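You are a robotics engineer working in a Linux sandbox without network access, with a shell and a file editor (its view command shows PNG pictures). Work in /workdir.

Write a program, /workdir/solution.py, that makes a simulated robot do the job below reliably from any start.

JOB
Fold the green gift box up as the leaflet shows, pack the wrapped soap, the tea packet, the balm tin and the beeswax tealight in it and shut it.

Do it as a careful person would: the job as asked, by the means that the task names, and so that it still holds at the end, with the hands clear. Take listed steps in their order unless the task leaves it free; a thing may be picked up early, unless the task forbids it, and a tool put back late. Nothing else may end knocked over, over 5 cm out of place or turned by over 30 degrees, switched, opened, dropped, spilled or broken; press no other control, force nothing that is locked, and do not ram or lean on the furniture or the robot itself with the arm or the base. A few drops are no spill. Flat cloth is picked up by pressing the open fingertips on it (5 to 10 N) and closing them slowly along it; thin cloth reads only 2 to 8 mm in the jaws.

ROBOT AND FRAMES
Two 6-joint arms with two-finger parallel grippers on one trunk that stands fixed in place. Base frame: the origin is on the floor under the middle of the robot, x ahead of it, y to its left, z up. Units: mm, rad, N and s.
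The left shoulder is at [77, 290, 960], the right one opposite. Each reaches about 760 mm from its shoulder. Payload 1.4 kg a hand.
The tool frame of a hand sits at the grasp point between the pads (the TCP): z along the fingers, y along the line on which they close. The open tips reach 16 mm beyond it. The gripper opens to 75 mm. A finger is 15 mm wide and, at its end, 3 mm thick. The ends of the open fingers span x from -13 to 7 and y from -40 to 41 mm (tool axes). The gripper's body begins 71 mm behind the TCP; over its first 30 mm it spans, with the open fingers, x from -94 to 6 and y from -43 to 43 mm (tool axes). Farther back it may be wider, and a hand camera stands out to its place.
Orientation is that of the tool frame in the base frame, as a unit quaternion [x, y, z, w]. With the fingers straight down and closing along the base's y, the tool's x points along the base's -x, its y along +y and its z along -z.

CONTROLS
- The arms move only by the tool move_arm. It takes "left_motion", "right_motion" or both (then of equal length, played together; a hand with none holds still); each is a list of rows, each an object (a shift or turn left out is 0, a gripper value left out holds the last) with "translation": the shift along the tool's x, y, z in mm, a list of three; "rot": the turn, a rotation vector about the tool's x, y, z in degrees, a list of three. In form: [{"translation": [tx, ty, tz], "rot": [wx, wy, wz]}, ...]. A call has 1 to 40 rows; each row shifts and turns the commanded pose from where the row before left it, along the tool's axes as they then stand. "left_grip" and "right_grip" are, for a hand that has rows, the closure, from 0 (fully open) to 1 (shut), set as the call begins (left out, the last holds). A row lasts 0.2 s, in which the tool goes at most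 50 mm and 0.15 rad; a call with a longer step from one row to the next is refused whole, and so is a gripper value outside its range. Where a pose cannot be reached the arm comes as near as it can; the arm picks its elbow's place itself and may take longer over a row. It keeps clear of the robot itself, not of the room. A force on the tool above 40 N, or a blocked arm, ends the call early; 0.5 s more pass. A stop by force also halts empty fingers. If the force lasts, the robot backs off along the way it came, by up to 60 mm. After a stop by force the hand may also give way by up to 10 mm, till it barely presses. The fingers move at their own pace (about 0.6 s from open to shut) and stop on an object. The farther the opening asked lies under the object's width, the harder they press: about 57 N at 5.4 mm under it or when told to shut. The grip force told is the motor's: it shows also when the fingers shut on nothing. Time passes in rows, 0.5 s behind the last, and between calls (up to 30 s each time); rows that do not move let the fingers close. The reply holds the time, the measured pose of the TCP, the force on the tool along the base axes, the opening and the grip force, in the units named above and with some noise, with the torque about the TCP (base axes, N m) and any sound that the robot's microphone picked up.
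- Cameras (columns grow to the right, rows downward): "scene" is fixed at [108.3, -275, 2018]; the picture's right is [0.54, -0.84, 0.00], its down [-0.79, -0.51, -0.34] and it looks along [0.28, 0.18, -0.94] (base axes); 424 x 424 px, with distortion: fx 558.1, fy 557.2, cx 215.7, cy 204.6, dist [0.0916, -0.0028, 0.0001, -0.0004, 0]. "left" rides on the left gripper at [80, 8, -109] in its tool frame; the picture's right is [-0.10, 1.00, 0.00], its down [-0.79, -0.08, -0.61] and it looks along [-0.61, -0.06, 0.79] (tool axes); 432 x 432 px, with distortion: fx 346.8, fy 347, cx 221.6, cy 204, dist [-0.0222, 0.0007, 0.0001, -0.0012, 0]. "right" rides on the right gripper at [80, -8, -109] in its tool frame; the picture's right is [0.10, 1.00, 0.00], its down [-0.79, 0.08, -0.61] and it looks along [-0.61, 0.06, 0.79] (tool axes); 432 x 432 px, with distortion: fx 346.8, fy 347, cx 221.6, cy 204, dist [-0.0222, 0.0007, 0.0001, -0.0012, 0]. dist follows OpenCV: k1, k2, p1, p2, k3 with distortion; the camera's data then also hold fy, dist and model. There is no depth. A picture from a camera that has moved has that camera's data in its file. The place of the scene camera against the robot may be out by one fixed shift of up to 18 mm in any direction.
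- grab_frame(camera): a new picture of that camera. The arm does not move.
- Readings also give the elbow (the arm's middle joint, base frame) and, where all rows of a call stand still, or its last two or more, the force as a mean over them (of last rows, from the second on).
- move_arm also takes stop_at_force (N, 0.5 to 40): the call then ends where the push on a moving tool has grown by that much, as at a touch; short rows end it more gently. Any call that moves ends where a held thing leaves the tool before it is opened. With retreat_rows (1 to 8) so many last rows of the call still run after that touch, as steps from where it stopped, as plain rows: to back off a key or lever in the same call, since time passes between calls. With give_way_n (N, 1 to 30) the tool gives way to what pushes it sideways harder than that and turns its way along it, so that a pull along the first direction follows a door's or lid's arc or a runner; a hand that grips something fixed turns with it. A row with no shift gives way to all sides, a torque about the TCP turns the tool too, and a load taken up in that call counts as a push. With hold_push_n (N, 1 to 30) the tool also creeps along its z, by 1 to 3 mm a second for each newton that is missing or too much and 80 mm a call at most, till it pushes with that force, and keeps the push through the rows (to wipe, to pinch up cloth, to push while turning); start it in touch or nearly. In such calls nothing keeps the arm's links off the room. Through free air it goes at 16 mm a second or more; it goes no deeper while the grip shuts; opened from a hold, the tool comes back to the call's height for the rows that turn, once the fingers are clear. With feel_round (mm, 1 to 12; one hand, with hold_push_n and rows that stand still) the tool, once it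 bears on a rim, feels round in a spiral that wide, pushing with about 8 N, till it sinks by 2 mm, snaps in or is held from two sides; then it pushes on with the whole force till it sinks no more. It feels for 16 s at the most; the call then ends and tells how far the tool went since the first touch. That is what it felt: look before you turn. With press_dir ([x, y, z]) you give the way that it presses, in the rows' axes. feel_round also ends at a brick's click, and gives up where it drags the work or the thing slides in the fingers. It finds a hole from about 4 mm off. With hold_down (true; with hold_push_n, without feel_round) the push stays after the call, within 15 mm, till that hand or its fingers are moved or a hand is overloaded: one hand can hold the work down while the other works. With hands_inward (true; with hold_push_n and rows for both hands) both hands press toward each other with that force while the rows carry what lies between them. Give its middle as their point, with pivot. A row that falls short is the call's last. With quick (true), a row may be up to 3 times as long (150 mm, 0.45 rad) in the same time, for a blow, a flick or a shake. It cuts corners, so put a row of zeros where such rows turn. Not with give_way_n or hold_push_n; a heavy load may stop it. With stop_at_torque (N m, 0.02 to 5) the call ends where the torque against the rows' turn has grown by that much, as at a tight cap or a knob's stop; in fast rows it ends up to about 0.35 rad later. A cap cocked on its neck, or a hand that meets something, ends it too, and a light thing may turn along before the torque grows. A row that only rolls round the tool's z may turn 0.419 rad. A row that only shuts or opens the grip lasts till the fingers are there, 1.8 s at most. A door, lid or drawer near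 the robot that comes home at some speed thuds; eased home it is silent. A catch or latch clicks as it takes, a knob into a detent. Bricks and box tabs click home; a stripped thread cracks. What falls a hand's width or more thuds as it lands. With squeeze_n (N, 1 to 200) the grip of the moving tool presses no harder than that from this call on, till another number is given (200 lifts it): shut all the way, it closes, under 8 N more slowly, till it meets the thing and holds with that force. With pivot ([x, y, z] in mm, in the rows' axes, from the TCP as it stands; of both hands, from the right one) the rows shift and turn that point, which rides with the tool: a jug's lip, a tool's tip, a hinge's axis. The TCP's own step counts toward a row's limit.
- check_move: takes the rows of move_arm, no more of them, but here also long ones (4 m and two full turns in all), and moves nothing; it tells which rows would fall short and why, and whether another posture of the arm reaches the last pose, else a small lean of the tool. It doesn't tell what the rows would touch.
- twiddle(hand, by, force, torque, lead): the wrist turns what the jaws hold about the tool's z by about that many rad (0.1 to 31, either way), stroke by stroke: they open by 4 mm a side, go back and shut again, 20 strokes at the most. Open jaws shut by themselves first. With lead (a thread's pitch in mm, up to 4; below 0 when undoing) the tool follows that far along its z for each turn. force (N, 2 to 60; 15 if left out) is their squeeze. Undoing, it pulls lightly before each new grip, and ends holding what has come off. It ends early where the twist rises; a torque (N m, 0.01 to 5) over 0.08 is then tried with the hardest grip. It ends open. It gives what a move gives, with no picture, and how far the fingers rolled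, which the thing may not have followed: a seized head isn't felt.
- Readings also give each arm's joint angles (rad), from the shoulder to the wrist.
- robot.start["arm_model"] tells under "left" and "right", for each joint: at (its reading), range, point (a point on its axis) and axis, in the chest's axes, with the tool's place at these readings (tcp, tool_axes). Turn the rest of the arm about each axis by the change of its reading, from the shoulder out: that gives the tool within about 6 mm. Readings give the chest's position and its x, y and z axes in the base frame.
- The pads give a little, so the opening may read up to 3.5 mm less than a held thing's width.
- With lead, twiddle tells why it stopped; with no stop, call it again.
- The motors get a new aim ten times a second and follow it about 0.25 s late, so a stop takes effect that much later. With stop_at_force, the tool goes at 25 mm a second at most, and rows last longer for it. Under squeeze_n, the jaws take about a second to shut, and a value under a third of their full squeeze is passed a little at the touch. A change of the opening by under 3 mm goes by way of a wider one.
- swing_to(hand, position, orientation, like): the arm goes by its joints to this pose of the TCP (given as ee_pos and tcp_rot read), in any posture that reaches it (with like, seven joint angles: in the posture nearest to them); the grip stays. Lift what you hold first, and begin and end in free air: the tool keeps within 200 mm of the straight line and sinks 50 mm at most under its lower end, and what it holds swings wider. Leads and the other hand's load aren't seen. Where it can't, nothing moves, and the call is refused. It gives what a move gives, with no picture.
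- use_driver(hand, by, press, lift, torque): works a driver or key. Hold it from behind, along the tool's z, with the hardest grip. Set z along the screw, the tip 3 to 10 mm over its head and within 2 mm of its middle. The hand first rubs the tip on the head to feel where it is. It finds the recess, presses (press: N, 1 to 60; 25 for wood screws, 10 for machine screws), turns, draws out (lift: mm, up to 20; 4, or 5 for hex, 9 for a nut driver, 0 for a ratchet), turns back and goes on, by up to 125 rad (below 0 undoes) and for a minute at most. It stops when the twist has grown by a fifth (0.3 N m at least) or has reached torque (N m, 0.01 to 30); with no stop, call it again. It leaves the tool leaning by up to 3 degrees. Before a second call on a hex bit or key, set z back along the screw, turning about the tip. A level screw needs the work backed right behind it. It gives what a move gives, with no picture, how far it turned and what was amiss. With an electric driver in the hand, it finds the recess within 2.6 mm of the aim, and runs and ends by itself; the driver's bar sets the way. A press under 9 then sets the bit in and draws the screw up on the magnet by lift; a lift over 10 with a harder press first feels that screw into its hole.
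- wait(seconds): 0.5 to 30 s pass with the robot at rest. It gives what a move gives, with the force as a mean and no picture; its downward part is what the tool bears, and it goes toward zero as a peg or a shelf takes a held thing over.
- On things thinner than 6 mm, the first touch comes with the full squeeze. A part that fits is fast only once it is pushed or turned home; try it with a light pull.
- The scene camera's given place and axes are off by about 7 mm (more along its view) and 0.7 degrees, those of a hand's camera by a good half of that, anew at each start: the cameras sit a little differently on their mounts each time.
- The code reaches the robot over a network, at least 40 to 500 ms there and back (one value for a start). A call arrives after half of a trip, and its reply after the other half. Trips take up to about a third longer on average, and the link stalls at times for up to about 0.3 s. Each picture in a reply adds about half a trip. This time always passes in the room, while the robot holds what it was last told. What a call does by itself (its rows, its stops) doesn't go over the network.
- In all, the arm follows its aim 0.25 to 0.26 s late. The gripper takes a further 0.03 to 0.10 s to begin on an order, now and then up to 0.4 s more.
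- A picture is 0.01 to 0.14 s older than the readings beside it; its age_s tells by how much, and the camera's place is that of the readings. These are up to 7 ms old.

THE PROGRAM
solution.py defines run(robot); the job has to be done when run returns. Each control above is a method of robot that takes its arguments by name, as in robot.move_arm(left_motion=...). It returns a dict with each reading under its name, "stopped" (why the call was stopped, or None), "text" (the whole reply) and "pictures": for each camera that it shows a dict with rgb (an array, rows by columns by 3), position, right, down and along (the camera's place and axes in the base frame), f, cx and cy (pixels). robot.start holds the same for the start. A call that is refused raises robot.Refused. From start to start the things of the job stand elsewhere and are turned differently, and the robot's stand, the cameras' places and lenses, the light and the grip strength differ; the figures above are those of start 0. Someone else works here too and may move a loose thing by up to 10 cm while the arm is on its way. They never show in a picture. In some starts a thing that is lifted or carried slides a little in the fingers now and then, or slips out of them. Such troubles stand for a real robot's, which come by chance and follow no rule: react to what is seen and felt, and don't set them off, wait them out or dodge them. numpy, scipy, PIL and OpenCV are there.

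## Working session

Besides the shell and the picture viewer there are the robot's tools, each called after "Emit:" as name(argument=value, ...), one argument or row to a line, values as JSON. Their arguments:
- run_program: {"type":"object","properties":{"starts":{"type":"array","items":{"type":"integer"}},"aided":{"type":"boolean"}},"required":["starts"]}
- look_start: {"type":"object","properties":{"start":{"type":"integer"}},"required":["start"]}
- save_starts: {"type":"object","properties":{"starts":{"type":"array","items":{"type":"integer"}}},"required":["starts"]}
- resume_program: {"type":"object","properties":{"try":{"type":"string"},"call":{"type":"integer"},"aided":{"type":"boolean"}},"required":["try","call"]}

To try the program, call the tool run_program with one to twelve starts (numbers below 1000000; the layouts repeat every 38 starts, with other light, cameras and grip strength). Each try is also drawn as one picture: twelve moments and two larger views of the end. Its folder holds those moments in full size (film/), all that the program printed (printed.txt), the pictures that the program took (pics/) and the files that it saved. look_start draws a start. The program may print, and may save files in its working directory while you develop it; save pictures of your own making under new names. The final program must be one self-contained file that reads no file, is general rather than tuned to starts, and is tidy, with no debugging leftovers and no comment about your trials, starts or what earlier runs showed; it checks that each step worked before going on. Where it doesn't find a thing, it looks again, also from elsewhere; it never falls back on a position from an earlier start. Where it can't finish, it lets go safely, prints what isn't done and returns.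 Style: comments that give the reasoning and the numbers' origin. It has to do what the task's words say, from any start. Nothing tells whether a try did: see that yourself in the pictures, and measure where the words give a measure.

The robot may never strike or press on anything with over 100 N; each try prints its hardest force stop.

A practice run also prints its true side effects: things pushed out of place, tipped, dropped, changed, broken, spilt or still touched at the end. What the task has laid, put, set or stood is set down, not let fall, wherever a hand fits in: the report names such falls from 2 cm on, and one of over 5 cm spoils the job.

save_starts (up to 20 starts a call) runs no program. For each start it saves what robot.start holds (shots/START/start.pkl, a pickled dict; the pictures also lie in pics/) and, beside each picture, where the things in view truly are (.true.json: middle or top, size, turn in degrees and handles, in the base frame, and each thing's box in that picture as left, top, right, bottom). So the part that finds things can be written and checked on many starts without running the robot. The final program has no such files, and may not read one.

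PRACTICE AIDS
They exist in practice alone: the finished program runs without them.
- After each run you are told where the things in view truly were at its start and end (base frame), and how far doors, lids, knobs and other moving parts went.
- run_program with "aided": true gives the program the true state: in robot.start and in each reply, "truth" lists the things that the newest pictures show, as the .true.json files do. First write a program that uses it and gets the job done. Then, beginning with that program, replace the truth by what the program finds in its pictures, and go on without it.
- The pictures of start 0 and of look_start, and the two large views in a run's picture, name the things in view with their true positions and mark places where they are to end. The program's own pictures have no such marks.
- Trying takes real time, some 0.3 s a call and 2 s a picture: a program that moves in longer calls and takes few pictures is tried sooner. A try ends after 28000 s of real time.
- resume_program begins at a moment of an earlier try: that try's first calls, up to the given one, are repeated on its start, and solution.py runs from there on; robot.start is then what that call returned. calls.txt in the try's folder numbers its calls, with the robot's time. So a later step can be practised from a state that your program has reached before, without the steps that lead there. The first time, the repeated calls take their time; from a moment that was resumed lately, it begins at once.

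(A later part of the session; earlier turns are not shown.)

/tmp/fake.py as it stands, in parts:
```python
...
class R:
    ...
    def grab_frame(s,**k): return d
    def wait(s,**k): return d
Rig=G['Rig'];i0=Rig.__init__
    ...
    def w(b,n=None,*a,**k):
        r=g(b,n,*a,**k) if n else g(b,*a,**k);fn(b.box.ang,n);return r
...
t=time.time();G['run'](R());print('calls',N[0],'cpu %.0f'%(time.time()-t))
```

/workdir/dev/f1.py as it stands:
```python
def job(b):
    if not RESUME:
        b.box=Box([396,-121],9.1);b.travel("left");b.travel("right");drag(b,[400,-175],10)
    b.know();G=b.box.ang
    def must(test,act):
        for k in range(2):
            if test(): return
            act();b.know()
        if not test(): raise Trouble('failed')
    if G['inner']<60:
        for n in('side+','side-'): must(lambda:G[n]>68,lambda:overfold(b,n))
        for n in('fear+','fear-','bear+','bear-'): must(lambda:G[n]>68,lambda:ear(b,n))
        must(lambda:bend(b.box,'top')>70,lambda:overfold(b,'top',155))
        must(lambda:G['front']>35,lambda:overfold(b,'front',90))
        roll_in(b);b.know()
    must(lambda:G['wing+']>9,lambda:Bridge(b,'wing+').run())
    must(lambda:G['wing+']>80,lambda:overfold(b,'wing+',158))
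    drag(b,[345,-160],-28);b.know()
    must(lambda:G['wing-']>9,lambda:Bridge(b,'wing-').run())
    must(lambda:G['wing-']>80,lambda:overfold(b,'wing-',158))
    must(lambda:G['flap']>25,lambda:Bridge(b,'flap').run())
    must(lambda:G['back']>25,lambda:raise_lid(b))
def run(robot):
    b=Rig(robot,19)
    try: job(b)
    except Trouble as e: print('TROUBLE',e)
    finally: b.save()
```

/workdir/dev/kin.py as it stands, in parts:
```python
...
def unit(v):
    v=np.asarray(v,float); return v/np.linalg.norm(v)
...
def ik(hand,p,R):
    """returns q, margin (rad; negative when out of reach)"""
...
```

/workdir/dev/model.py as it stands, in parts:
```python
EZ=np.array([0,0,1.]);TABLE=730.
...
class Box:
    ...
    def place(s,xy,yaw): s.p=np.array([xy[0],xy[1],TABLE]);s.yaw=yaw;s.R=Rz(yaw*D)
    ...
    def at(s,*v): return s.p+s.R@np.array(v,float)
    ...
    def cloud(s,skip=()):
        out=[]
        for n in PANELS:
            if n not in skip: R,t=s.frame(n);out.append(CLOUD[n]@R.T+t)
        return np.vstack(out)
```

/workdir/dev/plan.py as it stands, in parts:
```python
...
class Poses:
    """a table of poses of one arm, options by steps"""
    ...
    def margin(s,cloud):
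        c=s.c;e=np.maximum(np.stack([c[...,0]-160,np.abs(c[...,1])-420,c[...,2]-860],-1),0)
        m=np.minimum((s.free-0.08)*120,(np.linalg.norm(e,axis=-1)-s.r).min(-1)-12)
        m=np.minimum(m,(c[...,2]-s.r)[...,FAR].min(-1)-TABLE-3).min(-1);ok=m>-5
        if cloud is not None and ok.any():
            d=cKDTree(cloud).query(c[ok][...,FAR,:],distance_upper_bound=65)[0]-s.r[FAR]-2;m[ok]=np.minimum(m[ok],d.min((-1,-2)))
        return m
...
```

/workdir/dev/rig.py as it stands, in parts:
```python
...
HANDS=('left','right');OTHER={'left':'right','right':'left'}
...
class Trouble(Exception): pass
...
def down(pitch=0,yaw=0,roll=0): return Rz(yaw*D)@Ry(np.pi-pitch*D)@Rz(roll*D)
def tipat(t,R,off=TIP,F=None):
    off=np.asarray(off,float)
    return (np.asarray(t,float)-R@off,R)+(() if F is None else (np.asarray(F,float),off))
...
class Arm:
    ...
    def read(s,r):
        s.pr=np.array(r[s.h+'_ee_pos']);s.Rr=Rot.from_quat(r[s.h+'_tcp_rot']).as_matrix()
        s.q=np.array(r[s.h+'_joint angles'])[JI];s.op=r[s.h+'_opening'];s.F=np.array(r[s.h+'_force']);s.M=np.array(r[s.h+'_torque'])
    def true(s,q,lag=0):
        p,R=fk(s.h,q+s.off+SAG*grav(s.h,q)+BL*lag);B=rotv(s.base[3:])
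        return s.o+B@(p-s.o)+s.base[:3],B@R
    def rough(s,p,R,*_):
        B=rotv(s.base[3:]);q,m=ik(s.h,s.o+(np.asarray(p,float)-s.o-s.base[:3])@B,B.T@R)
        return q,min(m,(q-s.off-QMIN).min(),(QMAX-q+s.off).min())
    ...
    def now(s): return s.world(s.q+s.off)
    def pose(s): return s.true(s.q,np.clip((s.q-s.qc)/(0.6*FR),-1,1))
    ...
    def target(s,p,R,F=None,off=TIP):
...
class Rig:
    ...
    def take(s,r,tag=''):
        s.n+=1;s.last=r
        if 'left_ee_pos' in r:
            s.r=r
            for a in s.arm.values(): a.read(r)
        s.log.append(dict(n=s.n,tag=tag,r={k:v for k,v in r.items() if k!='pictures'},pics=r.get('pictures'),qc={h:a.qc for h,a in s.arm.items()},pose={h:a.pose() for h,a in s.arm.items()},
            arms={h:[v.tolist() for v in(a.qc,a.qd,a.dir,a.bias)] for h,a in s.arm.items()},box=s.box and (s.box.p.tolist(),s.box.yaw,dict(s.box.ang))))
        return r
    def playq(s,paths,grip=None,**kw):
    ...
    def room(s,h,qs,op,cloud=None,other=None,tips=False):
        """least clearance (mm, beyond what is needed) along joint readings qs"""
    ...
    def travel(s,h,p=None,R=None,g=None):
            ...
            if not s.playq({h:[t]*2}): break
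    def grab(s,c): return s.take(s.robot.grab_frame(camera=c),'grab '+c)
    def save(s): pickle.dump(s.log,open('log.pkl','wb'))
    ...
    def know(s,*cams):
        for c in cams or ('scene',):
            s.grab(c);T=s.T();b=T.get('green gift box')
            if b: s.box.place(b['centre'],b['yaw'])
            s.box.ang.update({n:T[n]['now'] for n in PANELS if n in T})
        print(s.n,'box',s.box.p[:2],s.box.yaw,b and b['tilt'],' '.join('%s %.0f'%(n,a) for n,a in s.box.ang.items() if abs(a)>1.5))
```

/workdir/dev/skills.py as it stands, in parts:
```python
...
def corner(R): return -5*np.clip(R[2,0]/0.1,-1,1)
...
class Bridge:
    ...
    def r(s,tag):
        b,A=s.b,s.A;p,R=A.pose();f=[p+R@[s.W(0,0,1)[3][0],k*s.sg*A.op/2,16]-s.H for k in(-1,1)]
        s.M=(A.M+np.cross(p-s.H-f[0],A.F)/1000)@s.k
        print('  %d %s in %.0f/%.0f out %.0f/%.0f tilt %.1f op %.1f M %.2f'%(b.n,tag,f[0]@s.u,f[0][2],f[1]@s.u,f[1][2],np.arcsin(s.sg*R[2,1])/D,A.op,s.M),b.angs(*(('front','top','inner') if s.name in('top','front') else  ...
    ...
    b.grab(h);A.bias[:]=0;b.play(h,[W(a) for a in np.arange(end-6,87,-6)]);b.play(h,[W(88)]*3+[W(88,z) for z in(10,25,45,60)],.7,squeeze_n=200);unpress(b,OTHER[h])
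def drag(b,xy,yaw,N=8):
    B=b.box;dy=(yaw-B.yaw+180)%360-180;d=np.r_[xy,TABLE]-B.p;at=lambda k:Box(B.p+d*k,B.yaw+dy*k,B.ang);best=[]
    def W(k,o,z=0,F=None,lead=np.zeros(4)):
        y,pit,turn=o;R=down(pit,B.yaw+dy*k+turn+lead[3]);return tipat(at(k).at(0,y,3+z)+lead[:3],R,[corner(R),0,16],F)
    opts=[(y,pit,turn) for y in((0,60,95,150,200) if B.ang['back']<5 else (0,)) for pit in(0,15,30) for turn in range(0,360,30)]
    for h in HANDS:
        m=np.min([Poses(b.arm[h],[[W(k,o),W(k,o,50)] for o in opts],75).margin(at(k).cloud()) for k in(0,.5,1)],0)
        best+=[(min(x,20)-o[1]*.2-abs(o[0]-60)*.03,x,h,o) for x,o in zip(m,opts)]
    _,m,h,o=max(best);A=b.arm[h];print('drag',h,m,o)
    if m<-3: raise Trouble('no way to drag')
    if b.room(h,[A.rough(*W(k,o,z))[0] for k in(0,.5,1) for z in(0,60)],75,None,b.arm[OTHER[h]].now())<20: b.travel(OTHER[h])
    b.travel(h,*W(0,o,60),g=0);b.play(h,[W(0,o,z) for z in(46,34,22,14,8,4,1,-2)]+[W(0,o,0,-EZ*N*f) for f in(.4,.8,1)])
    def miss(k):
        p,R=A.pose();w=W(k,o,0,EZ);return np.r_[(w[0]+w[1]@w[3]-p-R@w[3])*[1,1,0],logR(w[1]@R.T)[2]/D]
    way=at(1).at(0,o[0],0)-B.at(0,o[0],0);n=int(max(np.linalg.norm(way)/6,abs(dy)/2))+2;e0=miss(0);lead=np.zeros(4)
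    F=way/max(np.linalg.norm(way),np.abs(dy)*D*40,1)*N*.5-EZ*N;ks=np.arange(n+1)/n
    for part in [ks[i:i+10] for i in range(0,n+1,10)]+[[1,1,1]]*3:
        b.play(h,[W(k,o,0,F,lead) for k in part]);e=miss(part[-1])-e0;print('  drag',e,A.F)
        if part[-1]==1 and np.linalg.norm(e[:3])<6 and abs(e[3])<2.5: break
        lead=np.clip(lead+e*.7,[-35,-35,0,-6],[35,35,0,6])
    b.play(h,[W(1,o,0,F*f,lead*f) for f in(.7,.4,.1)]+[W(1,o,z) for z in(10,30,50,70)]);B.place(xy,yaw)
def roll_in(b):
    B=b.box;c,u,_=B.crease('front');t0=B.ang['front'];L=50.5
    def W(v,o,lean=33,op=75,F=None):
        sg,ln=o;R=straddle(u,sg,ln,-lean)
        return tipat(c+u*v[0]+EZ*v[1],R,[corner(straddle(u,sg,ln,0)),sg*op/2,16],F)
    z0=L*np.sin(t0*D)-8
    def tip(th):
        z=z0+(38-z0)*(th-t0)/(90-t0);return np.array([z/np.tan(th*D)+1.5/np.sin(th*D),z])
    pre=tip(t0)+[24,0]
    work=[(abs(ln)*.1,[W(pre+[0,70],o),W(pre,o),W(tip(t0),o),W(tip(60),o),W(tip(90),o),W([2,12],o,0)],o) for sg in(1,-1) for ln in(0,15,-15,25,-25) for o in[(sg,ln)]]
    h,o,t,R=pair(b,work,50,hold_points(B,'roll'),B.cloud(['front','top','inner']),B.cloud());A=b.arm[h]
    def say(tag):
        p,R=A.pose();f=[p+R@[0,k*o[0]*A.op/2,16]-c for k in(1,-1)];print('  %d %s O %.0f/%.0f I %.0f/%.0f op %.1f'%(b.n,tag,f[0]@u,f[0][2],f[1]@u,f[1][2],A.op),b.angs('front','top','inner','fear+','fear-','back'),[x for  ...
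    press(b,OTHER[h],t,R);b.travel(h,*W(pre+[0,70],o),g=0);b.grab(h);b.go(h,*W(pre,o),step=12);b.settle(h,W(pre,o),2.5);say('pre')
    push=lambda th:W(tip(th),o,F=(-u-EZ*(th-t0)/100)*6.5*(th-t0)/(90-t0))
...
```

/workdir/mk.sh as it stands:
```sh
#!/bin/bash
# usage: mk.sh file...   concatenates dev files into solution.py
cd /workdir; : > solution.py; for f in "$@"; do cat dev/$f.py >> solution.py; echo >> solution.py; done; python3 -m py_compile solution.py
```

Emit:
resume_program(
  try="039_start19",
  call=422,
  aided=true,
)

```text
start 19: the program ran to its end; ended at 976 s after 91 calls; force stops 0; side effects: none; picture: runs/042_start19/film.png
truly, at the start (base frame, mm): green gift box middle [396.0, -121.0, 731.0], turned 9.0 degrees; wrapped soap middle [287.0, 224.0, 739.0], turned -91.0 degrees; green gift box inside top [395.0, -120.0, 733.0], turned 9.0 degrees; tea packet middle [340.0, 333.0, 739.0], turned -2.0 degrees; balm tin middle [415.0, 407.0, 739.0], turned -110.0 degrees; beeswax tealight middle [462.0, 180.0, 738.0], turned -125.0 degrees; green gift box left back ear middle [272.0, -47.0, 731.0], turned to 0.0 degrees (shut 90.0, open 0.0); green gift box left lid wing middle [268.0, 46.0, 731.0], turned to 0.0 degrees (shut 90.0, open 0.0); green gift box lid flap middle [354.0, 142.0, 731.0], turned to 0.0 degrees (shut 90.0, open 0.0); green gift box back wall middle [381.0, -29.0, 731.0], turned to -0.0 degrees (shut 90.0, open 0.0); green gift box lid middle [367.0, 59.0, 731.0], turned to -0.0 degrees (shut 90.0, open 0.0); green gift box left side middle [286.0, -139.0, 731.0], turned to 0.0 degrees (shut 90.0, open 0.0); green gift box right lid wing middle [466.0, 77.0, 731.0], turned to 0.0 degrees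 (shut 90.0, open 0.0); green gift box left front ear middle [301.0, -232.0, 731.0], turned to -0.0 degrees (shut 90.0, open 0.0); green gift box right back ear middle [491.0, -12.0, 731.0], turned to 0.0 degrees (shut 90.0, open 0.0); mould tube middle [302.0, 520.0, 772.0], turned -90.0 degrees
truly, at the end (base frame, mm): green gift box middle [385.0, -187.0, 732.0], turned -7.0 degrees; wrapped soap middle [287.0, 224.0, 739.0], turned -91.0 degrees; green gift box inside top [386.0, -185.0, 733.0], turned -7.0 degrees; beeswax tealight middle [462.0, 180.0, 738.0], turned -125.0 degrees; green gift box back wall middle [397.0, -94.0, 732.0], turned to -0.1 degrees (shut 90.0, open 0.0); green gift box right back ear middle [453.0, -127.0, 757.0], turned to 84.9 degrees (shut 90.0, open 0.0); green gift box lid middle [408.0, -6.0, 731.0], turned to 0.1 degrees (shut 90.0, open 0.0); green gift box right lid wing middle [487.0, -13.0, 750.0], turned to 96.4 degrees (shut 90.0, open 0.0); green gift box left back ear middle [335.0, -108.0, 756.0], turned to 76.6 degrees (shut 90.0, open 0.0); green gift box left lid wing middle [314.0, 8.0, 745.0], turned to 46.4 degrees (shut 90.0, open 0.0); green gift box lid flap middle [418.0, 77.0, 732.0], turned to 0.3 degrees (shut 90.0, open 0.0); green gift box right side middle [472.0, -198.0, 756.0], turned to 88.9 degrees (shut 90.0, open 0.0); green gift box left side middle [300.0, -177.0, 756.0], turned to 90.1 degrees (shut 90.0, open 0.0); green gift box wall top middle [377.0, -253.0, 781.0], turned to 85.5 degrees (shut 90.0, open 0.0); green gift box inner wall middle [378.0, -249.0, 757.0], turned to 93.7 degrees (shut 90.0, open 0.0); green gift box front wall middle [377.0, -256.0, 756.0], turned to 89.4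 degrees (shut 90.0, open 0.0)
truly, parts that move: green gift box left back ear turns from 90 (shut) to 0 (open) degrees: 0 at the start, 0 to 76.7 on the way, 76.6 at the end; green gift box left lid wing turns from 90 (shut) to 0 (open) degrees: 0 at the start, 0 to 72 on the way, 46.4 at the end; green gift box lid flap turns from 90 (shut) to 0 (open) degrees: 0 at the start, 0 to 0.3 on the way, 0.3 at the end; green gift box back wall turns from 90 (shut) to 0 (open) degrees: -0 at the start, -0.2 to -0 on the way, -0.1 at the end; green gift box lid turns from 90 (shut) to 0 (open) degrees: -0 at the start, -0 to 0.2 on the way, 0.1 at the end; green gift box left side turns from 90 (shut) to 0 (open) degrees: 0 at the start, 0 to 90.2 on the way, 90.1 at the end; green gift box right lid wing turns from 90 (shut) to 0 (open) degrees: 0 at the start, 0 to 96.5 on the way, 96.4 at the end; green gift box left front ear turns from 90 (shut) to 0 (open) degrees: -0 at the start, -0 to -0 on the way, -0 at the end
[-9.5 -4.9  0.  -0.3] [-5.   0.7  8.2]
  drag [-8.9 -4.2  0.  -0.1] [3.9 7.  6.1]
  drag [-7.8 -2.8  0.  -0. ] [5.4 6.4 3.5]
  drag [-5.6 -0.5  0.   0.1] [6.1 5.2 3.2]
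432 box [ 399. -189.] -8.0 0 front 89 top 85 inner 94 side+ 89 fear+ 90 bear+ 85 wing+ 96 side- 90 fear- 90 bear- 77
bridge wing- right margin 18 N 16 0 1 -15
travel left tight -35
  440 down in -16/-0 out 54/-2 tilt -1.8 op 69.3 M 1.15 wing- 1.1
  441 rock in -17/0 out 53/-1 tilt -1.4 op 69.3 M 0.24 wing- 1.1
  443 squeezed in -14/-1 out 49/-2 tilt -1.3 op 62.2 M -0.20 wing- 1.3
  444 tilted in -16/1 out 25/16 tilt 20.2 op 43.4 M -0.32 wing- 1.3
  448 squeezed in -14/0 out 46/-2 tilt -1.8 op 60.4 M 0.42 wing- 1.4
  449 tilted in -17/1 out 31/27 tilt 27.4 op 54.4 M -0.39 wing- 46.0
  453 squeezed in -12/0 out 43/-1 tilt -1.7 op 55.1 M -0.11 wing- 18.3
  454 tilted in -14/2 out 27/24 tilt 27.9 op 46.3 M -0.29 wing- 62.0
  458 squeezed in -12/-0 out 38/-2 tilt -2.1 op 49.5 M 0.12 wing- 28.2
  459 tilted in -13/2 out 22/20 tilt 28.1 op 39.4 M -0.24 wing- 72.0
462 box [ 386. -187.] -7.0 0 front 89 top 85 inner 94 side+ 89 fear+ 90 bear+ 85 wing+ 96 side- 90 fear- 90 bear- 77 wing- 34
pair -11 left [18.8  4.1  4.6] (-15, -1, 30, -10) [ 32. 140.   3.] pitch 18
  hold 20 [ 4.5  2.7 16.4]
  472 touch tip [35.3 10.2] wing- 24.1 [386.0, -187.0, 732.0]
  473 aim [33.2 16. ] tip [33.8 16.4] wing- 31.6 [386.0, -187.0, 732.0]
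  474 aim [18.7 27.1] tip [26.  30.1] wing- 48.5 [386.0, -187.0, 732.0]
  476 aim [-4.  30.7] tip [-28.7  53.1] wing- 32.5 [386.0, -187.0, 732.0]
  478 aim [-18.9  24.6] tip [-35.1  34.4] wing- 32.5 [386.0, -187.0, 732.0]
  484 aim [-28.2  12.9] tip [-30.9  15.9] wing- 32.5 [386.0, -187.0, 732.0]
487 box [ 386. -187.] -7.0 0 front 89 top 85 inner 94 side+ 89 fear+ 90 bear+ 85 wing+ 96 side- 90 fear- 90 bear- 77 wing- 32
pair -11 left [18.2  4.1  4.6] (-15, -1, 30, -10) [ 32. 140.   3.] pitch 18
  hold 20 [ 5.   0.8 17.3]
  498 touch tip [35.6 10. ] wing- 23.7 [385.0, -187.0, 732.0]
  499 aim [33.2 16. ] tip [33.3 15.4] wing- 30.5 [386.0, -187.0, 732.0]
  500 aim [18.7 27.1] tip [26.  28.7] wing- 47.8 [386.0, -187.0, 732.0]
  502 aim [-4.  30.7] tip [-42.8  63. ] wing- 46.9 [386.0, -187.0, 732.0]
  504 aim [-18.9  24.6] tip [-42.3  37.3] wing- 46.4 [386.0, -187.0, 732.0]
  510 aim [-28.2  12.9] tip [-33.3  17.4] wing- 46.4 [385.0, -187.0, 732.0]
513 box [ 385. -187.] -7.0 0 front 89 top 86 inner 94 side+ 89 fear+ 90 bear+ 85 wing+ 96 side- 90 fear- 90 bear- 77 wing- 46
TROUBLE failed
```

```bash
cd /workdir; head -12 runs/042_start19/printed.txt; ls runs/042_start19/pics | tr '\n' ' '; cat /tmp/st.py; python3 /tmp/st.py 042_start19 right 424 431;  python3 /tmp/st.py 042_start19 left 468 478
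```

```text
423 box [ 381. -148.] -2.0 0 front 89 top 85 inner 94 side+ 89 fear+ 90 bear+ 85 wing+ 96 side- 90 fear- 90 bear- 77
drag right 25.68026243419498 (150, 0, 120)
  drag [-8.1 -2.9  0.  -0.7] [-7.5 -0.9  8.4]
  drag [-9.5 -4.9  0.  -0.3] [-5.   0.7  8.2]
  drag [-8.9 -4.2  0.  -0.1] [3.9 7.  6.1]
  drag [-7.8 -2.8  0.  -0. ] [5.4 6.4 3.5]
  drag [-5.6 -0.5  0.   0.1] [6.1 5.2 3.2]
432 box [ 399. -189.] -8.0 0 front 89 top 85 inner 94 side+ 89 fear+ 90 bear+ 85 wing+ 96 side- 90 fear- 90 bear- 77
bridge wing- right margin 18 N 16 0 1 -15
travel left tight -35
  440 down in -16/-0 out 54/-2 tilt -1.8 op 69.3 M 1.15 wing- 1.1
  441 rock in -17/0 out 53/-1 tilt -1.4 op 69.3 M 0.24 wing- 1.1
482_scene.json 482_scene.png 491_scene.json 491_scene.png 494_right.json 494_right.png 522_scene.json 522_scene.png 527_left.json 527_left.png 547_scene.json 547_scene.png 553_left.json 553_left.png 573_scene.json 573_scene.png exec(open('/workdir/dev/off.py').read())
L=pickle.load(open(f'runs/{sys.argv[1]}/log.pkl','rb'));h=sys.argv[2]
for l in L:
    r=l['r']
    if 'left_ee_pos' not in r or not int(sys.argv[3])<=l['n']<=int(sys.argv[4]): continue
    q=np.array(r[h+'_joint angles'])[JI];p,R=fk(h,q);pc,Rc=fk(h,l['qc'][h]);b=[t for t in r['truth'] if t['name']=='green gift box']
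    print(l['n'],'%.0f %.2f'%(np.linalg.norm(p-pc),np.linalg.norm(logR(R.T@Rc))),l['pose'][h][0],r[h+'_force'],r[h+'_opening'],r[h+'_grip_force'],np.round(1000*(l['qc'][h]-q)).astype(int),b and b[0]['centre'][:2],(r['stopped'] or '')[:60])
424 26 0.08 [363.18   2.8  813.91] [-6.2, -6.0, -0.4] 74.7 0.0 [-22  13  21 -96  47   0] [381.0, -148.0] 
425 27 0.07 [351.72   0.59 753.  ] [1.5, 0.8, 1.9] 74.7 0.5 [-16  43   3 -97  33  22] [381.0, -148.0] 
426 48 0.13 [377.88 -10.75 751.23] [-7.5, -0.9, 8.4] 74.5 0.1 [-51  85 -28 -76  93  40] [395.0, -164.0] 
427 45 0.12 [389.57 -24.37 750.31] [-5.0, 0.7, 8.2] 74.5 0.1 [-49  78 -21 -63  87  39] [400.0, -182.0] 
428 29 0.10 [388.41 -25.19 750.03] [3.9, 7.0, 6.1] 74.6 0.1 [-29  38   2 -57  73  35] [400.0, -183.0] 
429 25 0.08 [386.99 -26.64 748.91] [5.4, 6.4, 3.5] 74.7 0.3 [-26  30  11 -45  61  35] [400.0, -185.0] 
430 23 0.08 [384.76 -28.94 748.77] [6.1, 5.2, 3.2] 74.7 0.7 [-23  23  24 -47  54  36] [399.0, -187.0] 
431 23 0.11 [401.44 -24.03 817.75] [-0.9, 0.7, -0.4] 74.6 0.1 [ -17  -79   80 -102   37    4] [399.0, -189.0] 
468 116 0.38 [369.24   1.76 798.47] [-1.0, 0.9, 1.6] 0.0 37.2 [  69  -10  117  149 -222  118] [386.0, -187.0] 
469 135 0.46 [317.2    9.97 769.2 ] [1.0, 0.9, 1.6] 0.0 37.6 [  97  -48  131  212 -268  136] [386.0, -187.0] 
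470 143 0.47 [291.12  12.33 760.  ] [3.1, -0.9, 0.3] 0.0 37.0 [ 111  -73  143  236 -284  126] [386.0, -187.0] 
471 126 0.42 [261.59  23.58 748.72] [3.2, -0.4, -1.0] 0.0 37.8 [ 107  -98  125  215 -274  115] [386.0, -187.0] 
472 94 0.31 [287.92  13.4  757.47] [-4.3, 2.0, 1.3] 0.0 37.4 [  80  -40  100  109 -211   77] [386.0, -187.0] 
473 92 0.31 [288.85  10.52 763.59] [-1.1, 0.1, -3.8] 0.0 37.6 [  76  -68   92  128 -229   83] [386.0, -187.0] 
474 85 0.33 [296.01   5.77 777.27] [-3.8, 2.0, -2.4] 0.0 37.6 [  53  -37   63  136 -247   73] [386.0, -187.0] 
475 108 0.40 [327.9   -9.2  800.48] [-4.2, 2.6, 0.5] 0.0 37.4 [  55   28   78  170 -243   65] [386.0, -187.0] 
476 113 0.39 [348.79  -4.94 799.79] [-4.5, 2.4, 1.2] 0.0 37.6 [  61   41   87  169 -209   56] [386.0, -187.0] 
477 116 0.41 [352.87  -4.36 790.32] [-5.0, 2.9, 0.6] 0.0 37.2 [  56   49  100  155 -233   45] [386.0, -187.0] 
478 123 0.39 [356.07  -2.71 781.43] [-0.8, 0.2, 2.7] 0.0 37.2 [  67   41  137  118 -201   53] [386.0, -187.0] 
```

```bash
cd /workdir; python3 - <<'E'
s=open('dev/skills.py').read()
old=s[s.index("def drag("):s.index("def roll_in(")]
new='''def drag(b,xy,yaw,N=8):
    B=b.box;dy=(yaw-B.yaw+180)%360-180;d=np.r_[xy,TABLE]-B.p;at=lambda k:Box(B.p+d*k,B.yaw+dy*k,B.ang)
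    spot=lambda k,y:at(k).at(0,y,3)
    def W(h,k,o,z=0,F=None,lead=0):
        y,pit,roll=o;t=spot(k,y);w=t-b.arm[h].o;R=down(pit,np.arctan2(w[1],w[0])/D,roll);return tipat(t+EZ*z+lead,R,[corner(R),0,16],F)
    ys={1:(150,190,225),-1:(-95,-30,20) if B.ang['front']<5 else (-15,15)};best=(-99,)
    for end in(1,-1):
        S=[]
        for h,e in zip(HANDS,(end,-end)):
            opts=[(y,pit,roll) for y in ys[e] for pit in(5,20,35,45) for roll in(0,45,-45,90,-90)]
            T=[Poses(b.arm[h],[[W(h,k,o),W(h,k,o,50)] for o in opts],0) for k in(0,.5,1)]
            m=np.min([t.margin(at(k).cloud()) for t,k in zip(T,(0,.5,1))],0);v=np.minimum(m,15)-[o[1]*.2+abs(o[2])*.01 for o in opts]
            S.append([(v[i],opts[i],[np.c_[t.c[i,0],t.r] for t in T]) for i in np.argsort(-v)[:20]])
        for v0,o0,c0 in S[0]:
            for v1,o1,c1 in S[1]:
                if min(v0,v1)>best[0]: best=max(best,(min(v0,v1,min(map(gap,c0,c1))-45),o0,o1))
    print('drag',best)
    if best[0]<-15: raise Trouble('no way to drag')
    O=dict(zip(HANDS,best[1:]));lead={h:np.zeros(3) for h in HANDS}
    for h in HANDS:
        if b.room(h,[b.arm[h].rough(*W(h,0,O[h],60))[0]],0,None,b.arm[OTHER[h]].now())<10: b.travel(OTHER[h])
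        b.travel(h,*W(h,0,O[h],60),g=1)
    def both(steps):
        F=lambda h,k:unit(spot(k+.01,O[h][0])-spot(k,O[h][0])+1e-6)*N*.5
        b.playq({h:[b.arm[h].target(*W(h,k,O[h],z,F(h,k)*pull-EZ*N*f,lead[h]*pull)) for k,z,f,pull in steps] for h in HANDS})
    def miss(h,k):
        p,R=b.arm[h].pose();return (spot(k,O[h][0])-p-R@W(h,k,O[h],0,EZ)[3])*[1,1,0]
    both([(0,z,0,0) for z in(46,34,22,14,8,4,1,-2)]+[(0,0,f,0) for f in(.4,.8,1)]);e0={h:miss(h,0) for h in HANDS}
    n=int(max(np.linalg.norm(spot(1,o[0])-spot(0,o[0])) for o in O.values())/6)+2;ks=np.arange(n+1)/n
    for part in [ks[i:i+10] for i in range(0,n+1,10)]+[[1,1,1]]*3:
        both([(k,0,1,1) for k in part]);err={h:miss(h,part[-1])-e0[h] for h in HANDS};print('  drag',err)
        if part[-1]==1 and max(np.linalg.norm(e) for e in err.values())<6: break
        for h in HANDS: lead[h]=np.clip(lead[h]+err[h]*.7,-30,30)
    both([(1,0,f,f*f) for f in(.7,.4,.1)]+[(1,z,0,0) for z in(10,30,50,70)]);B.place(xy,yaw)
'''
s=s.replace(old,new);open('dev/skills.py','w').write(s)
s=open('dev/rig.py').read()
s=s.replace("    def grab(s,c)","""    def sync(s,h):
        A=s.arm[h];s.take(s.robot.swing_to(hand=h,position=s.r[h+'_ee_pos'],orientation=s.r[h+'_tcp_rot'],like=s.r[h+'_joint angles']),'sync') if (q:=ik(h,A.pr,A.Rr)[0]) is not None else 0
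        A.qc=q;A.qd=q.copy();A.dir[:]=0;A.bias[:]=0;print('sync',h,(A.q-q)*1000)
    def grab(s,c)""")
open('dev/rig.py','w').write(s)
s=open('dev/f1.py').read()
s=s.replace("    b.know();G","    else:\n        for h in HANDS: b.sync(h)\n    b.know();G")
open('dev/f1.py','w').write(s)
s=open('/tmp/fake.py').read()
s=s.replace("    def wait(","    def swing_to(s,**k): return d\n    def wait(");open('/tmp/fake.py','w').write(s)
E
./mk.sh kin cam cal0 res model rig plan skills f1; python3 /tmp/fake.py 19 | grep -v "^  [0-9]"
```

```text
sync left [-1.3  0.5 -0.3  0.9 -1.3 -2.5]
sync right [ 0.1 -0.9 -0.3 -0.6 -0.7 -1.5]
drag (np.float64(13.55), (190, 5, -45), (-15, 5, 0))
  drag {'left': array([-0.2, -0.5,  0. ]), 'right': array([-0.4, -0.4,  0. ])}
  drag {'left': array([ 0. , -0.2,  0. ]), 'right': array([-0.1, -0.4,  0. ])}
bridge flap left margin 21 N 18 0 1 -15
pair 9 left [39.9 14.3 21.8] (0, 1, -15, -30) [-30. -25.   3.] pitch 10
  hold 20 [-0.3 -0.7 -2.1]
calls 42 cpu 2
```

Emit:
resume_program(
  try="039_start19",
  call=422,
  aided=true,
)

```text
start 19: the program ran to its end; ended at 1028 s after 119 calls; force stops 0; side effects: none; picture: runs/043_start19/film.png
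truly, at the start (base frame, mm): green gift box middle [396.0, -121.0, 731.0], turned 9.0 degrees; wrapped soap middle [287.0, 224.0, 739.0], turned -91.0 degrees; green gift box inside top [395.0, -120.0, 733.0], turned 9.0 degrees; tea packet middle [340.0, 333.0, 739.0], turned -2.0 degrees; balm tin middle [415.0, 407.0, 739.0], turned -110.0 degrees; beeswax tealight middle [462.0, 180.0, 738.0], turned -125.0 degrees; green gift box left back ear middle [272.0, -47.0, 731.0], turned to 0.0 degrees (shut 90.0, open 0.0); green gift box left lid wing middle [268.0, 46.0, 731.0], turned to 0.0 degrees (shut 90.0, open 0.0); green gift box lid flap middle [354.0, 142.0, 731.0], turned to 0.0 degrees (shut 90.0, open 0.0); green gift box back wall middle [381.0, -29.0, 731.0], turned to -0.0 degrees (shut 90.0, open 0.0); green gift box lid middle [367.0, 59.0, 731.0], turned to -0.0 degrees (shut 90.0, open 0.0); green gift box left side middle [286.0, -139.0, 731.0], turned to 0.0 degrees (shut 90.0, open 0.0); green gift box right lid wing middle [466.0, 77.0, 731.0], turned to 0.0 degrees (shut 90.0, open 0.0); green gift box left front ear middle [301.0, -232.0, 731.0], turned to -0.0 degrees (shut 90.0, open 0.0); green gift box right back ear middle [491.0, -12.0, 731.0], turned to 0.0 degrees (shut 90.0, open 0.0); mould tube middle [302.0, 520.0, 772.0], turned -90.0 degrees
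truly, at the end (base frame, mm): green gift box middle [361.0, -152.0, 731.0], turned -18.0 degrees; wrapped soap middle [287.0, 224.0, 739.0], turned -91.0 degrees; green gift box inside top [362.0, -150.0, 733.0], turned -18.0 degrees; tea packet middle [340.0, 333.0, 739.0], turned -2.0 degrees; balm tin middle [415.0, 407.0, 739.0], turned -110.0 degrees; beeswax tealight middle [462.0, 180.0, 738.0], turned -125.0 degrees; green gift box wall top middle [341.0, -215.0, 781.0], turned to 85.7 degrees (shut 90.0, open 0.0); green gift box inner wall middle [342.0, -211.0, 757.0], turned to 93.4 degrees (shut 90.0, open 0.0); green gift box left front ear middle [287.0, -197.0, 756.0], turned to 89.6 degrees (shut 90.0, open 0.0); green gift box front wall middle [340.0, -218.0, 756.0], turned to 89.4 degrees (shut 90.0, open 0.0); green gift box left side middle [279.0, -126.0, 756.0], turned to 90.0 degrees (shut 90.0, open 0.0); green gift box lid flap middle [433.0, 71.0, 809.0], turned to 57.0 degrees (shut 90.0, open 0.0); green gift box left back ear middle [327.0, -65.0, 756.0], turned to 76.4 degrees (shut 90.0, open 0.0); green gift box right side middle [444.0, -179.0, 756.0], turned to 89.0 degrees (shut 90.0, open 0.0); green gift box right back ear middle [439.0, -105.0, 756.0], turned to 84.7 degrees (shut 90.0, open 0.0); green gift box back wall middle [390.0, -63.0, 731.0], turned to 0.0 degrees (shut 90.0, open 0.0)
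truly, parts that move: green gift box left back ear turns from 90 (shut) to 0 (open) degrees: 0 at the start, 0 to 76.7 on the way, 76.4 at the end; green gift box left lid wing turns from 90 (shut) to 0 (open) degrees: 0 at the start, 0 to 162.4 on the way, 93.3 at the end; green gift box lid flap turns from 90 (shut) to 0 (open) degrees: 0 at the start, 0 to 103.8 on the way, 57 at the end; green gift box back wall turns from 90 (shut) to 0 (open) degrees: -0 at the start, -0.1 to 8.3 on the way, 0 at the end; green gift box lid turns from 90 (shut) to 0 (open) degrees: -0 at the start, -0.1 to 64.4 on the way, 26.7 at the end; green gift box left side turns from 90 (shut) to 0 (open) degrees: 0 at the start, 0 to 90.2 on the way, 90 at the end; green gift box right lid wing turns from 90 (shut) to 0 (open) degrees: 0 at the start, 0 to 96.5 on the way, 96.4 at the end; green gift box left front ear turns from 90 (shut) to 0 (open) degrees: -0 at the start, -0 to 89.6 on the way, 89.6 at the end
7] wing- 49.9 [358.0, -164.0, 732.0]
  467 aim [-4.  30.7] tip [-4.9 31.8] wing- 95.4 [358.0, -164.0, 732.0]
  469 aim [-18.9  24.6] tip [-18.5  23.1] wing- 128.6 [358.0, -164.0, 732.0]
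  475 aim [-28.2  12.9] tip [-28.7  13.4] wing- 159.3 [358.0, -164.0, 732.0]
478 box [ 358. -164.] -17.0 0 front 89 top 85 inner 94 side+ 89 fear+ 90 bear+ 85 wing+ 96 side- 90 fear- 90 bear- 77 wing- 93
bridge flap left margin 20 N 18 0 1 -15
  484 down in -21/4 out 48/2 tilt -1.0 op 69.4 M 0.58 flap 0.3
  486 squeezed in -19/3 out 45/2 tilt -1.1 op 63.5 M 0.05 flap 0.5
  487 tilted in -18/4 out 18/19 tilt 21.8 op 39.0 M -0.08 flap 6.0
  491 squeezed in -17/3 out 45/2 tilt -1.1 op 61.7 M -0.00 flap 6.1
  492 tilted in -17/5 out 30/30 tilt 28.4 op 53.5 M -0.23 flap 52.5
  496 squeezed in -15/4 out 42/3 tilt -1.2 op 56.8 M -0.09 flap 22.6
  497 tilted in -17/5 out 23/27 tilt 28.5 op 45.6 M -0.17 flap 71.4
  501 squeezed in -15/4 out 35/3 tilt -1.5 op 50.1 M -0.10 flap 35.3
  502 tilted in -16/5 out 5/16 tilt 28.2 op 23.0 M -0.28 flap 102.0
505 box [ 361. -152.] -18.0 0 front 89 top 85 inner 94 flap 53 side+ 89 fear+ 90 bear+ 85 wing+ 96 side- 90 fear- 90 bear- 76 wing- 93
pair 7 left [40.8 12.4 27.4] (0, 1, -15, -30) [-30. -25.   3.] pitch 10
  hold 20 [ 1.2 -1.8 14.6]
  513 touch tip [197.3  16.6] back 0.0 lid -0.0 flap 57.7 [361.0, -152.0, 731.0]
  514 aim [160.4  56.8] tip [163.2  66.6] back 8.3 lid 9.5 flap 103.8 [361.0, -152.0, 731.0]
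  515 aim [ 88.5 135.3] tip [ 74.4 136.7] back 0.0 lid 7.6 flap 56.9 [361.0, -152.0, 731.0]
  516 aim [-15.4 158.3] tip [-28.2 162.1] back 0.0 lid 7.6 [361.0, -152.0, 731.0]
  518 up tip [-19.2 158.9] back 0.0 lid 7.6 [361.0, -152.0, 731.0]
522 box [ 361. -152.] -18.0 0 front 89 top 86 inner 94 lid 8 flap 57 side+ 89 fear+ 90 bear+ 85 wing+ 96 side- 90 fear- 90 bear- 76 wing- 93
pair 5 left [26.   6.7  7.2] (0, 1, -15, -15) [-30. -25.   3.] pitch 10
  hold 20 [ 2.9 -0.7 14.6]
  532 touch tip [193.9  19.2] back 0.0 lid 7.6 flap 62.1 [361.0, -152.0, 731.0]
  533 aim [160.4  56.8] tip [170.1  58.8] back 0.0 lid 20.3 flap 82.1 [361.0, -152.0, 731.0]
  534 aim [ 88.5 135.3] tip [ 81.  140.2] back 7.9 lid 64.4 flap 69.6 [361.0, -152.0, 731.0]
  535 aim [-15.4 158.3] tip [-31.2 161.9] back 0.0 lid 26.7 [361.0, -152.0, 731.0]
  537 up tip [-16.7 157.2] back 0.0 lid 26.7 [361.0, -152.0, 731.0]
541 box [ 361. -152.] -18.0 0 front 89 top 86 inner 94 lid 27 flap 57 side+ 89 fear+ 90 bear+ 85 wing+ 96 side- 90 fear- 90 bear- 76 wing- 93
TROUBLE failed
```

```bash
cd /workdir; head -32 runs/043_start19/printed.txt | cut -c1-200; python3 -c "
import json,glob
for f in sorted(glob.glob('shots/19/pics/*.true.json')):
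    for t in json.load(open(f))['things']: print(t)
" | cut -c1-330 | sort -u -k1,6 | head -30
```

```text
sync left [-1.2 -2.  -1.7  6.2  1.   0.1]
sync right [-0.3  1.1 -1.5  2.4 -1.2  0.6]
425 box [ 381. -148.] -2.0 0 front 89 top 85 inner 94 side+ 89 fear+ 90 bear+ 85 wing+ 96 side- 90 fear- 90 bear- 77
drag (np.float64(13.55), (225, 5, -45), (-15, 5, 0))
  drag {'left': array([ 7. , -1.1,  0. ]), 'right': array([-3.8,  2.6,  0. ])}
  drag {'left': array([-1.9,  2.2,  0. ]), 'right': array([1.5, 2.8, 0. ])}
433 box [ 360. -166.] -18.0 0 front 89 top 85 inner 94 side+ 89 fear+ 90 bear+ 85 wing+ 96 side- 90 fear- 90 bear- 77
bridge wing- right margin 23 N 19 0 1 -15
  441 down in -20/1 out 50/-1 tilt -1.9 op 69.5 M 0.69 wing- 1.1
  442 rock in -18/1 out 52/-0 tilt -1.1 op 69.7 M -0.16 wing- 1.1
  444 squeezed in -17/1 out 45/-0 tilt -1.1 op 62.8 M -0.25 wing- 1.3
  445 tilted in -18/2 out 18/17 tilt 21.9 op 39.3 M -0.13 wing- 5.1
  449 squeezed in -18/1 out 45/-1 tilt -1.7 op 62.2 M -0.20 wing- 5.3
  450 tilted in -17/2 out 14/18 tilt 27.6 op 35.7 M -0.25 wing- 11.2
453 box [ 358. -164.] -17.0 0 front 89 top 85 inner 94 side+ 89 fear+ 90 bear+ 85 wing+ 96 side- 90 fear- 90 bear- 77 wing- 11
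pair -4 left [15.9  5.5  2.1] (15, 1, 15, -10) [ 32. 195.   3.] pitch 32
  hold 19 [ 3.4  1.7 16.9]
  463 touch tip [38.8  2.4] wing- 11.3 [358.0, -164.0, 732.0]
  464 aim [33.2 19.8] tip [32.3 17.9] wing- 34.6 [358.0, -164.0, 732.0]
  465 aim [18.7 30.9] tip [24.8 26.7] wing- 49.9 [358.0, -164.0, 732.0]
  467 aim [-4.  30.7] tip [-4.9 31.8] wing- 95.4 [358.0, -164.0, 732.0]
  469 aim [-18.9  24.6] tip [-18.5  23.1] wing- 128.6 [358.0, -164.0, 732.0]
  475 aim [-28.2  12.9] tip [-28.7  13.4] wing- 159.3 [358.0, -164.0, 732.0]
478 box [ 358. -164.] -17.0 0 front 89 top 85 inner 94 side+ 89 fear+ 90 bear+ 85 wing+ 96 side- 90 fear- 90 bear- 77 wing- 93
bridge flap left margin 20 N 18 0 1 -15
  484 down in -21/4 out 48/2 tilt -1.0 op 69.4 M 0.58 flap 0.3
  486 squeezed in -19/3 out 45/2 tilt -1.1 op 63.5 M 0.05 flap 0.5
  487 tilted in -18/4 out 18/19 tilt 21.8 op 39.0 M -0.08 flap 6.0
  491 squeezed in -17/3 out 45/2 tilt -1.1 op 61.7 M -0.00 flap 6.1
  492 tilted in -17/5 out 30/30 tilt 28.4 op 53.5 M -0.23 flap 52.5
  496 squeezed in -15/4 out 42/3 tilt -1.2 op 56.8 M -0.09 flap 22.6
  497 tilted in -17/5 out 23/27 tilt 28.5 op 45.6 M -0.17 flap 71.4
{'name': 'balm tin', 'centre': [415.0, 407.0, 739.0], 'size': [50.0, 50.0, 18.0], 'yaw': -110.0, 'tilt': 0, 'foot_top_z': [730.0, 748.0], 'box': [363, 73, 423, 129]}
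{'name': 'beeswax tealight', 'centre': [462.0, 180.0, 738.0], 'size': [39.0, 39.0, 16.0], 'yaw': -125.0, 'tilt': 0, 'foot_top_z': [730.0, 746.0], 'box': [147, 145, 185, 182]}
{'name': 'green gift box back wall', 'centre': [381.0, -29.0, 731.0], 'moves': 'turns', 'axis': [0.99, 0.15, 0.0], 'pivot': [385.0, -53.0, 731.0], 'now': -0.0, 'shut_open': [90.0, 0.0], 'box': [-11, 142, 19, 184]}
{'name': 'green gift box inside', 'top': [395.0, -120.0, 733.0], 'size': [146.0, 101.0], 'yaw': 9.0}
{'name': 'green gift box left back ear', 'centre': [272.0, -47.0, 731.0], 'handles': [[278.0, -24.0, 731.0]], 'moves': 'turns', 'axis': [0.99, 0.15, 0.0], 'pivot': [275.0, -74.0, 731.0], 'now': 0.0, 'shut_open': [90.0, 0.0]}
{'name': 'green gift box left front ear', 'centre': [301.0, -232.0, 731.0], 'handles': [[314.0, -253.0, 731.0]], 'moves': 'turns', 'axis': [-0.99, -0.15, 0.0], 'pivot': [295.0, -204.0, 731.0], 'now': -0.0, 'shut_open': [90.0, 0.0]}
{'name': 'green gift box left lid wing', 'centre': [268.0, 46.0, 731.0], 'handles': [[252.0, 55.0, 731.0]], 'moves': 'turns', 'axis': [-0.15, 0.99, 0.0], 'pivot': [286.0, 46.0, 731.0], 'now': 0.0, 'shut_open': [90.0, 0.0], 'box': [-9, -26, 6, -20]}
{'name': 'green gift box left side', 'centre': [286.0, -139.0, 731.0], 'moves': 'turns', 'axis': [-0.15, 0.99, 0.0], 'pivot': [310.0, -135.0, 731.0], 'now': 0.0, 'shut_open': [90.0, 0.0]}
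{'name': 'green gift box lid flap', 'centre': [354.0, 142.0, 731.0], 'handles': [[352.0, 154.0, 731.0]], 'moves': 'turns', 'axis': [0.99, 0.15, 0.0], 'pivot': [358.0, 122.0, 731.0], 'now': 0.0, 'shut_open': [90.0, 0.0], 'box': [26, -27, 151, 143]}
{'name': 'green gift box lid', 'centre': [367.0, 59.0, 731.0], 'moves': 'turns', 'axis': [0.99, 0.15, 0.0], 'pivot': [377.0, -5.0, 731.0], 'now': -0.0, 'shut_open': [90.0, 0.0], 'box': [-11, -28, 121, 173]}
{'name': 'green gift box right back ear', 'centre': [491.0, -12.0, 731.0], 'handles': [[483.0, 8.0, 731.0]], 'moves': 'turns', 'axis': [0.99, 0.15, 0.0], 'pivot': [496.0, -39.0, 731.0], 'now': 0.0, 'shut_open': [90.0, 0.0], 'box': [-11, 177, 41, 215]}
{'name': 'green gift box right lid wing', 'centre': [466.0, 77.0, 731.0], 'handles': [[479.0, 91.0, 731.0]], 'moves': 'turns', 'axis': [0.15, -0.99, 0.0], 'pivot': [448.0, 71.0, 731.0], 'now': 0.0, 'shut_open': [90.0, 0.0], 'box': [20, 149, 117, 191]}
{'name': 'green gift box', 'centre': [396.0, -121.0, 731.0], 'size': [173.0, 138.0, 3.0], 'yaw': 9.0, 'tilt': 0, 'foot_top_z': [730.0, 733.0]}
{'name': 'mould tube', 'centre': [302.0, 520.0, 772.0], 'size': [35.0, 35.0, 85.0], 'yaw': -90.0, 'tilt': 0, 'foot_top_z': [730.0, 815.0]}
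{'name': 'tea packet', 'centre': [340.0, 333.0, 739.0], 'size': [60.0, 44.0, 18.0], 'yaw': -2.0, 'tilt': 0, 'foot_top_z': [730.0, 748.0], 'box': [288, -22, 356, 67]}
{'name': 'wrapped soap', 'centre': [287.0, 224.0, 739.0], 'size': [60.0, 40.0, 18.0], 'yaw': -91.0, 'tilt': 0, 'foot_top_z': [730.0, 748.0], 'box': [133, -28, 217, 0]}
```

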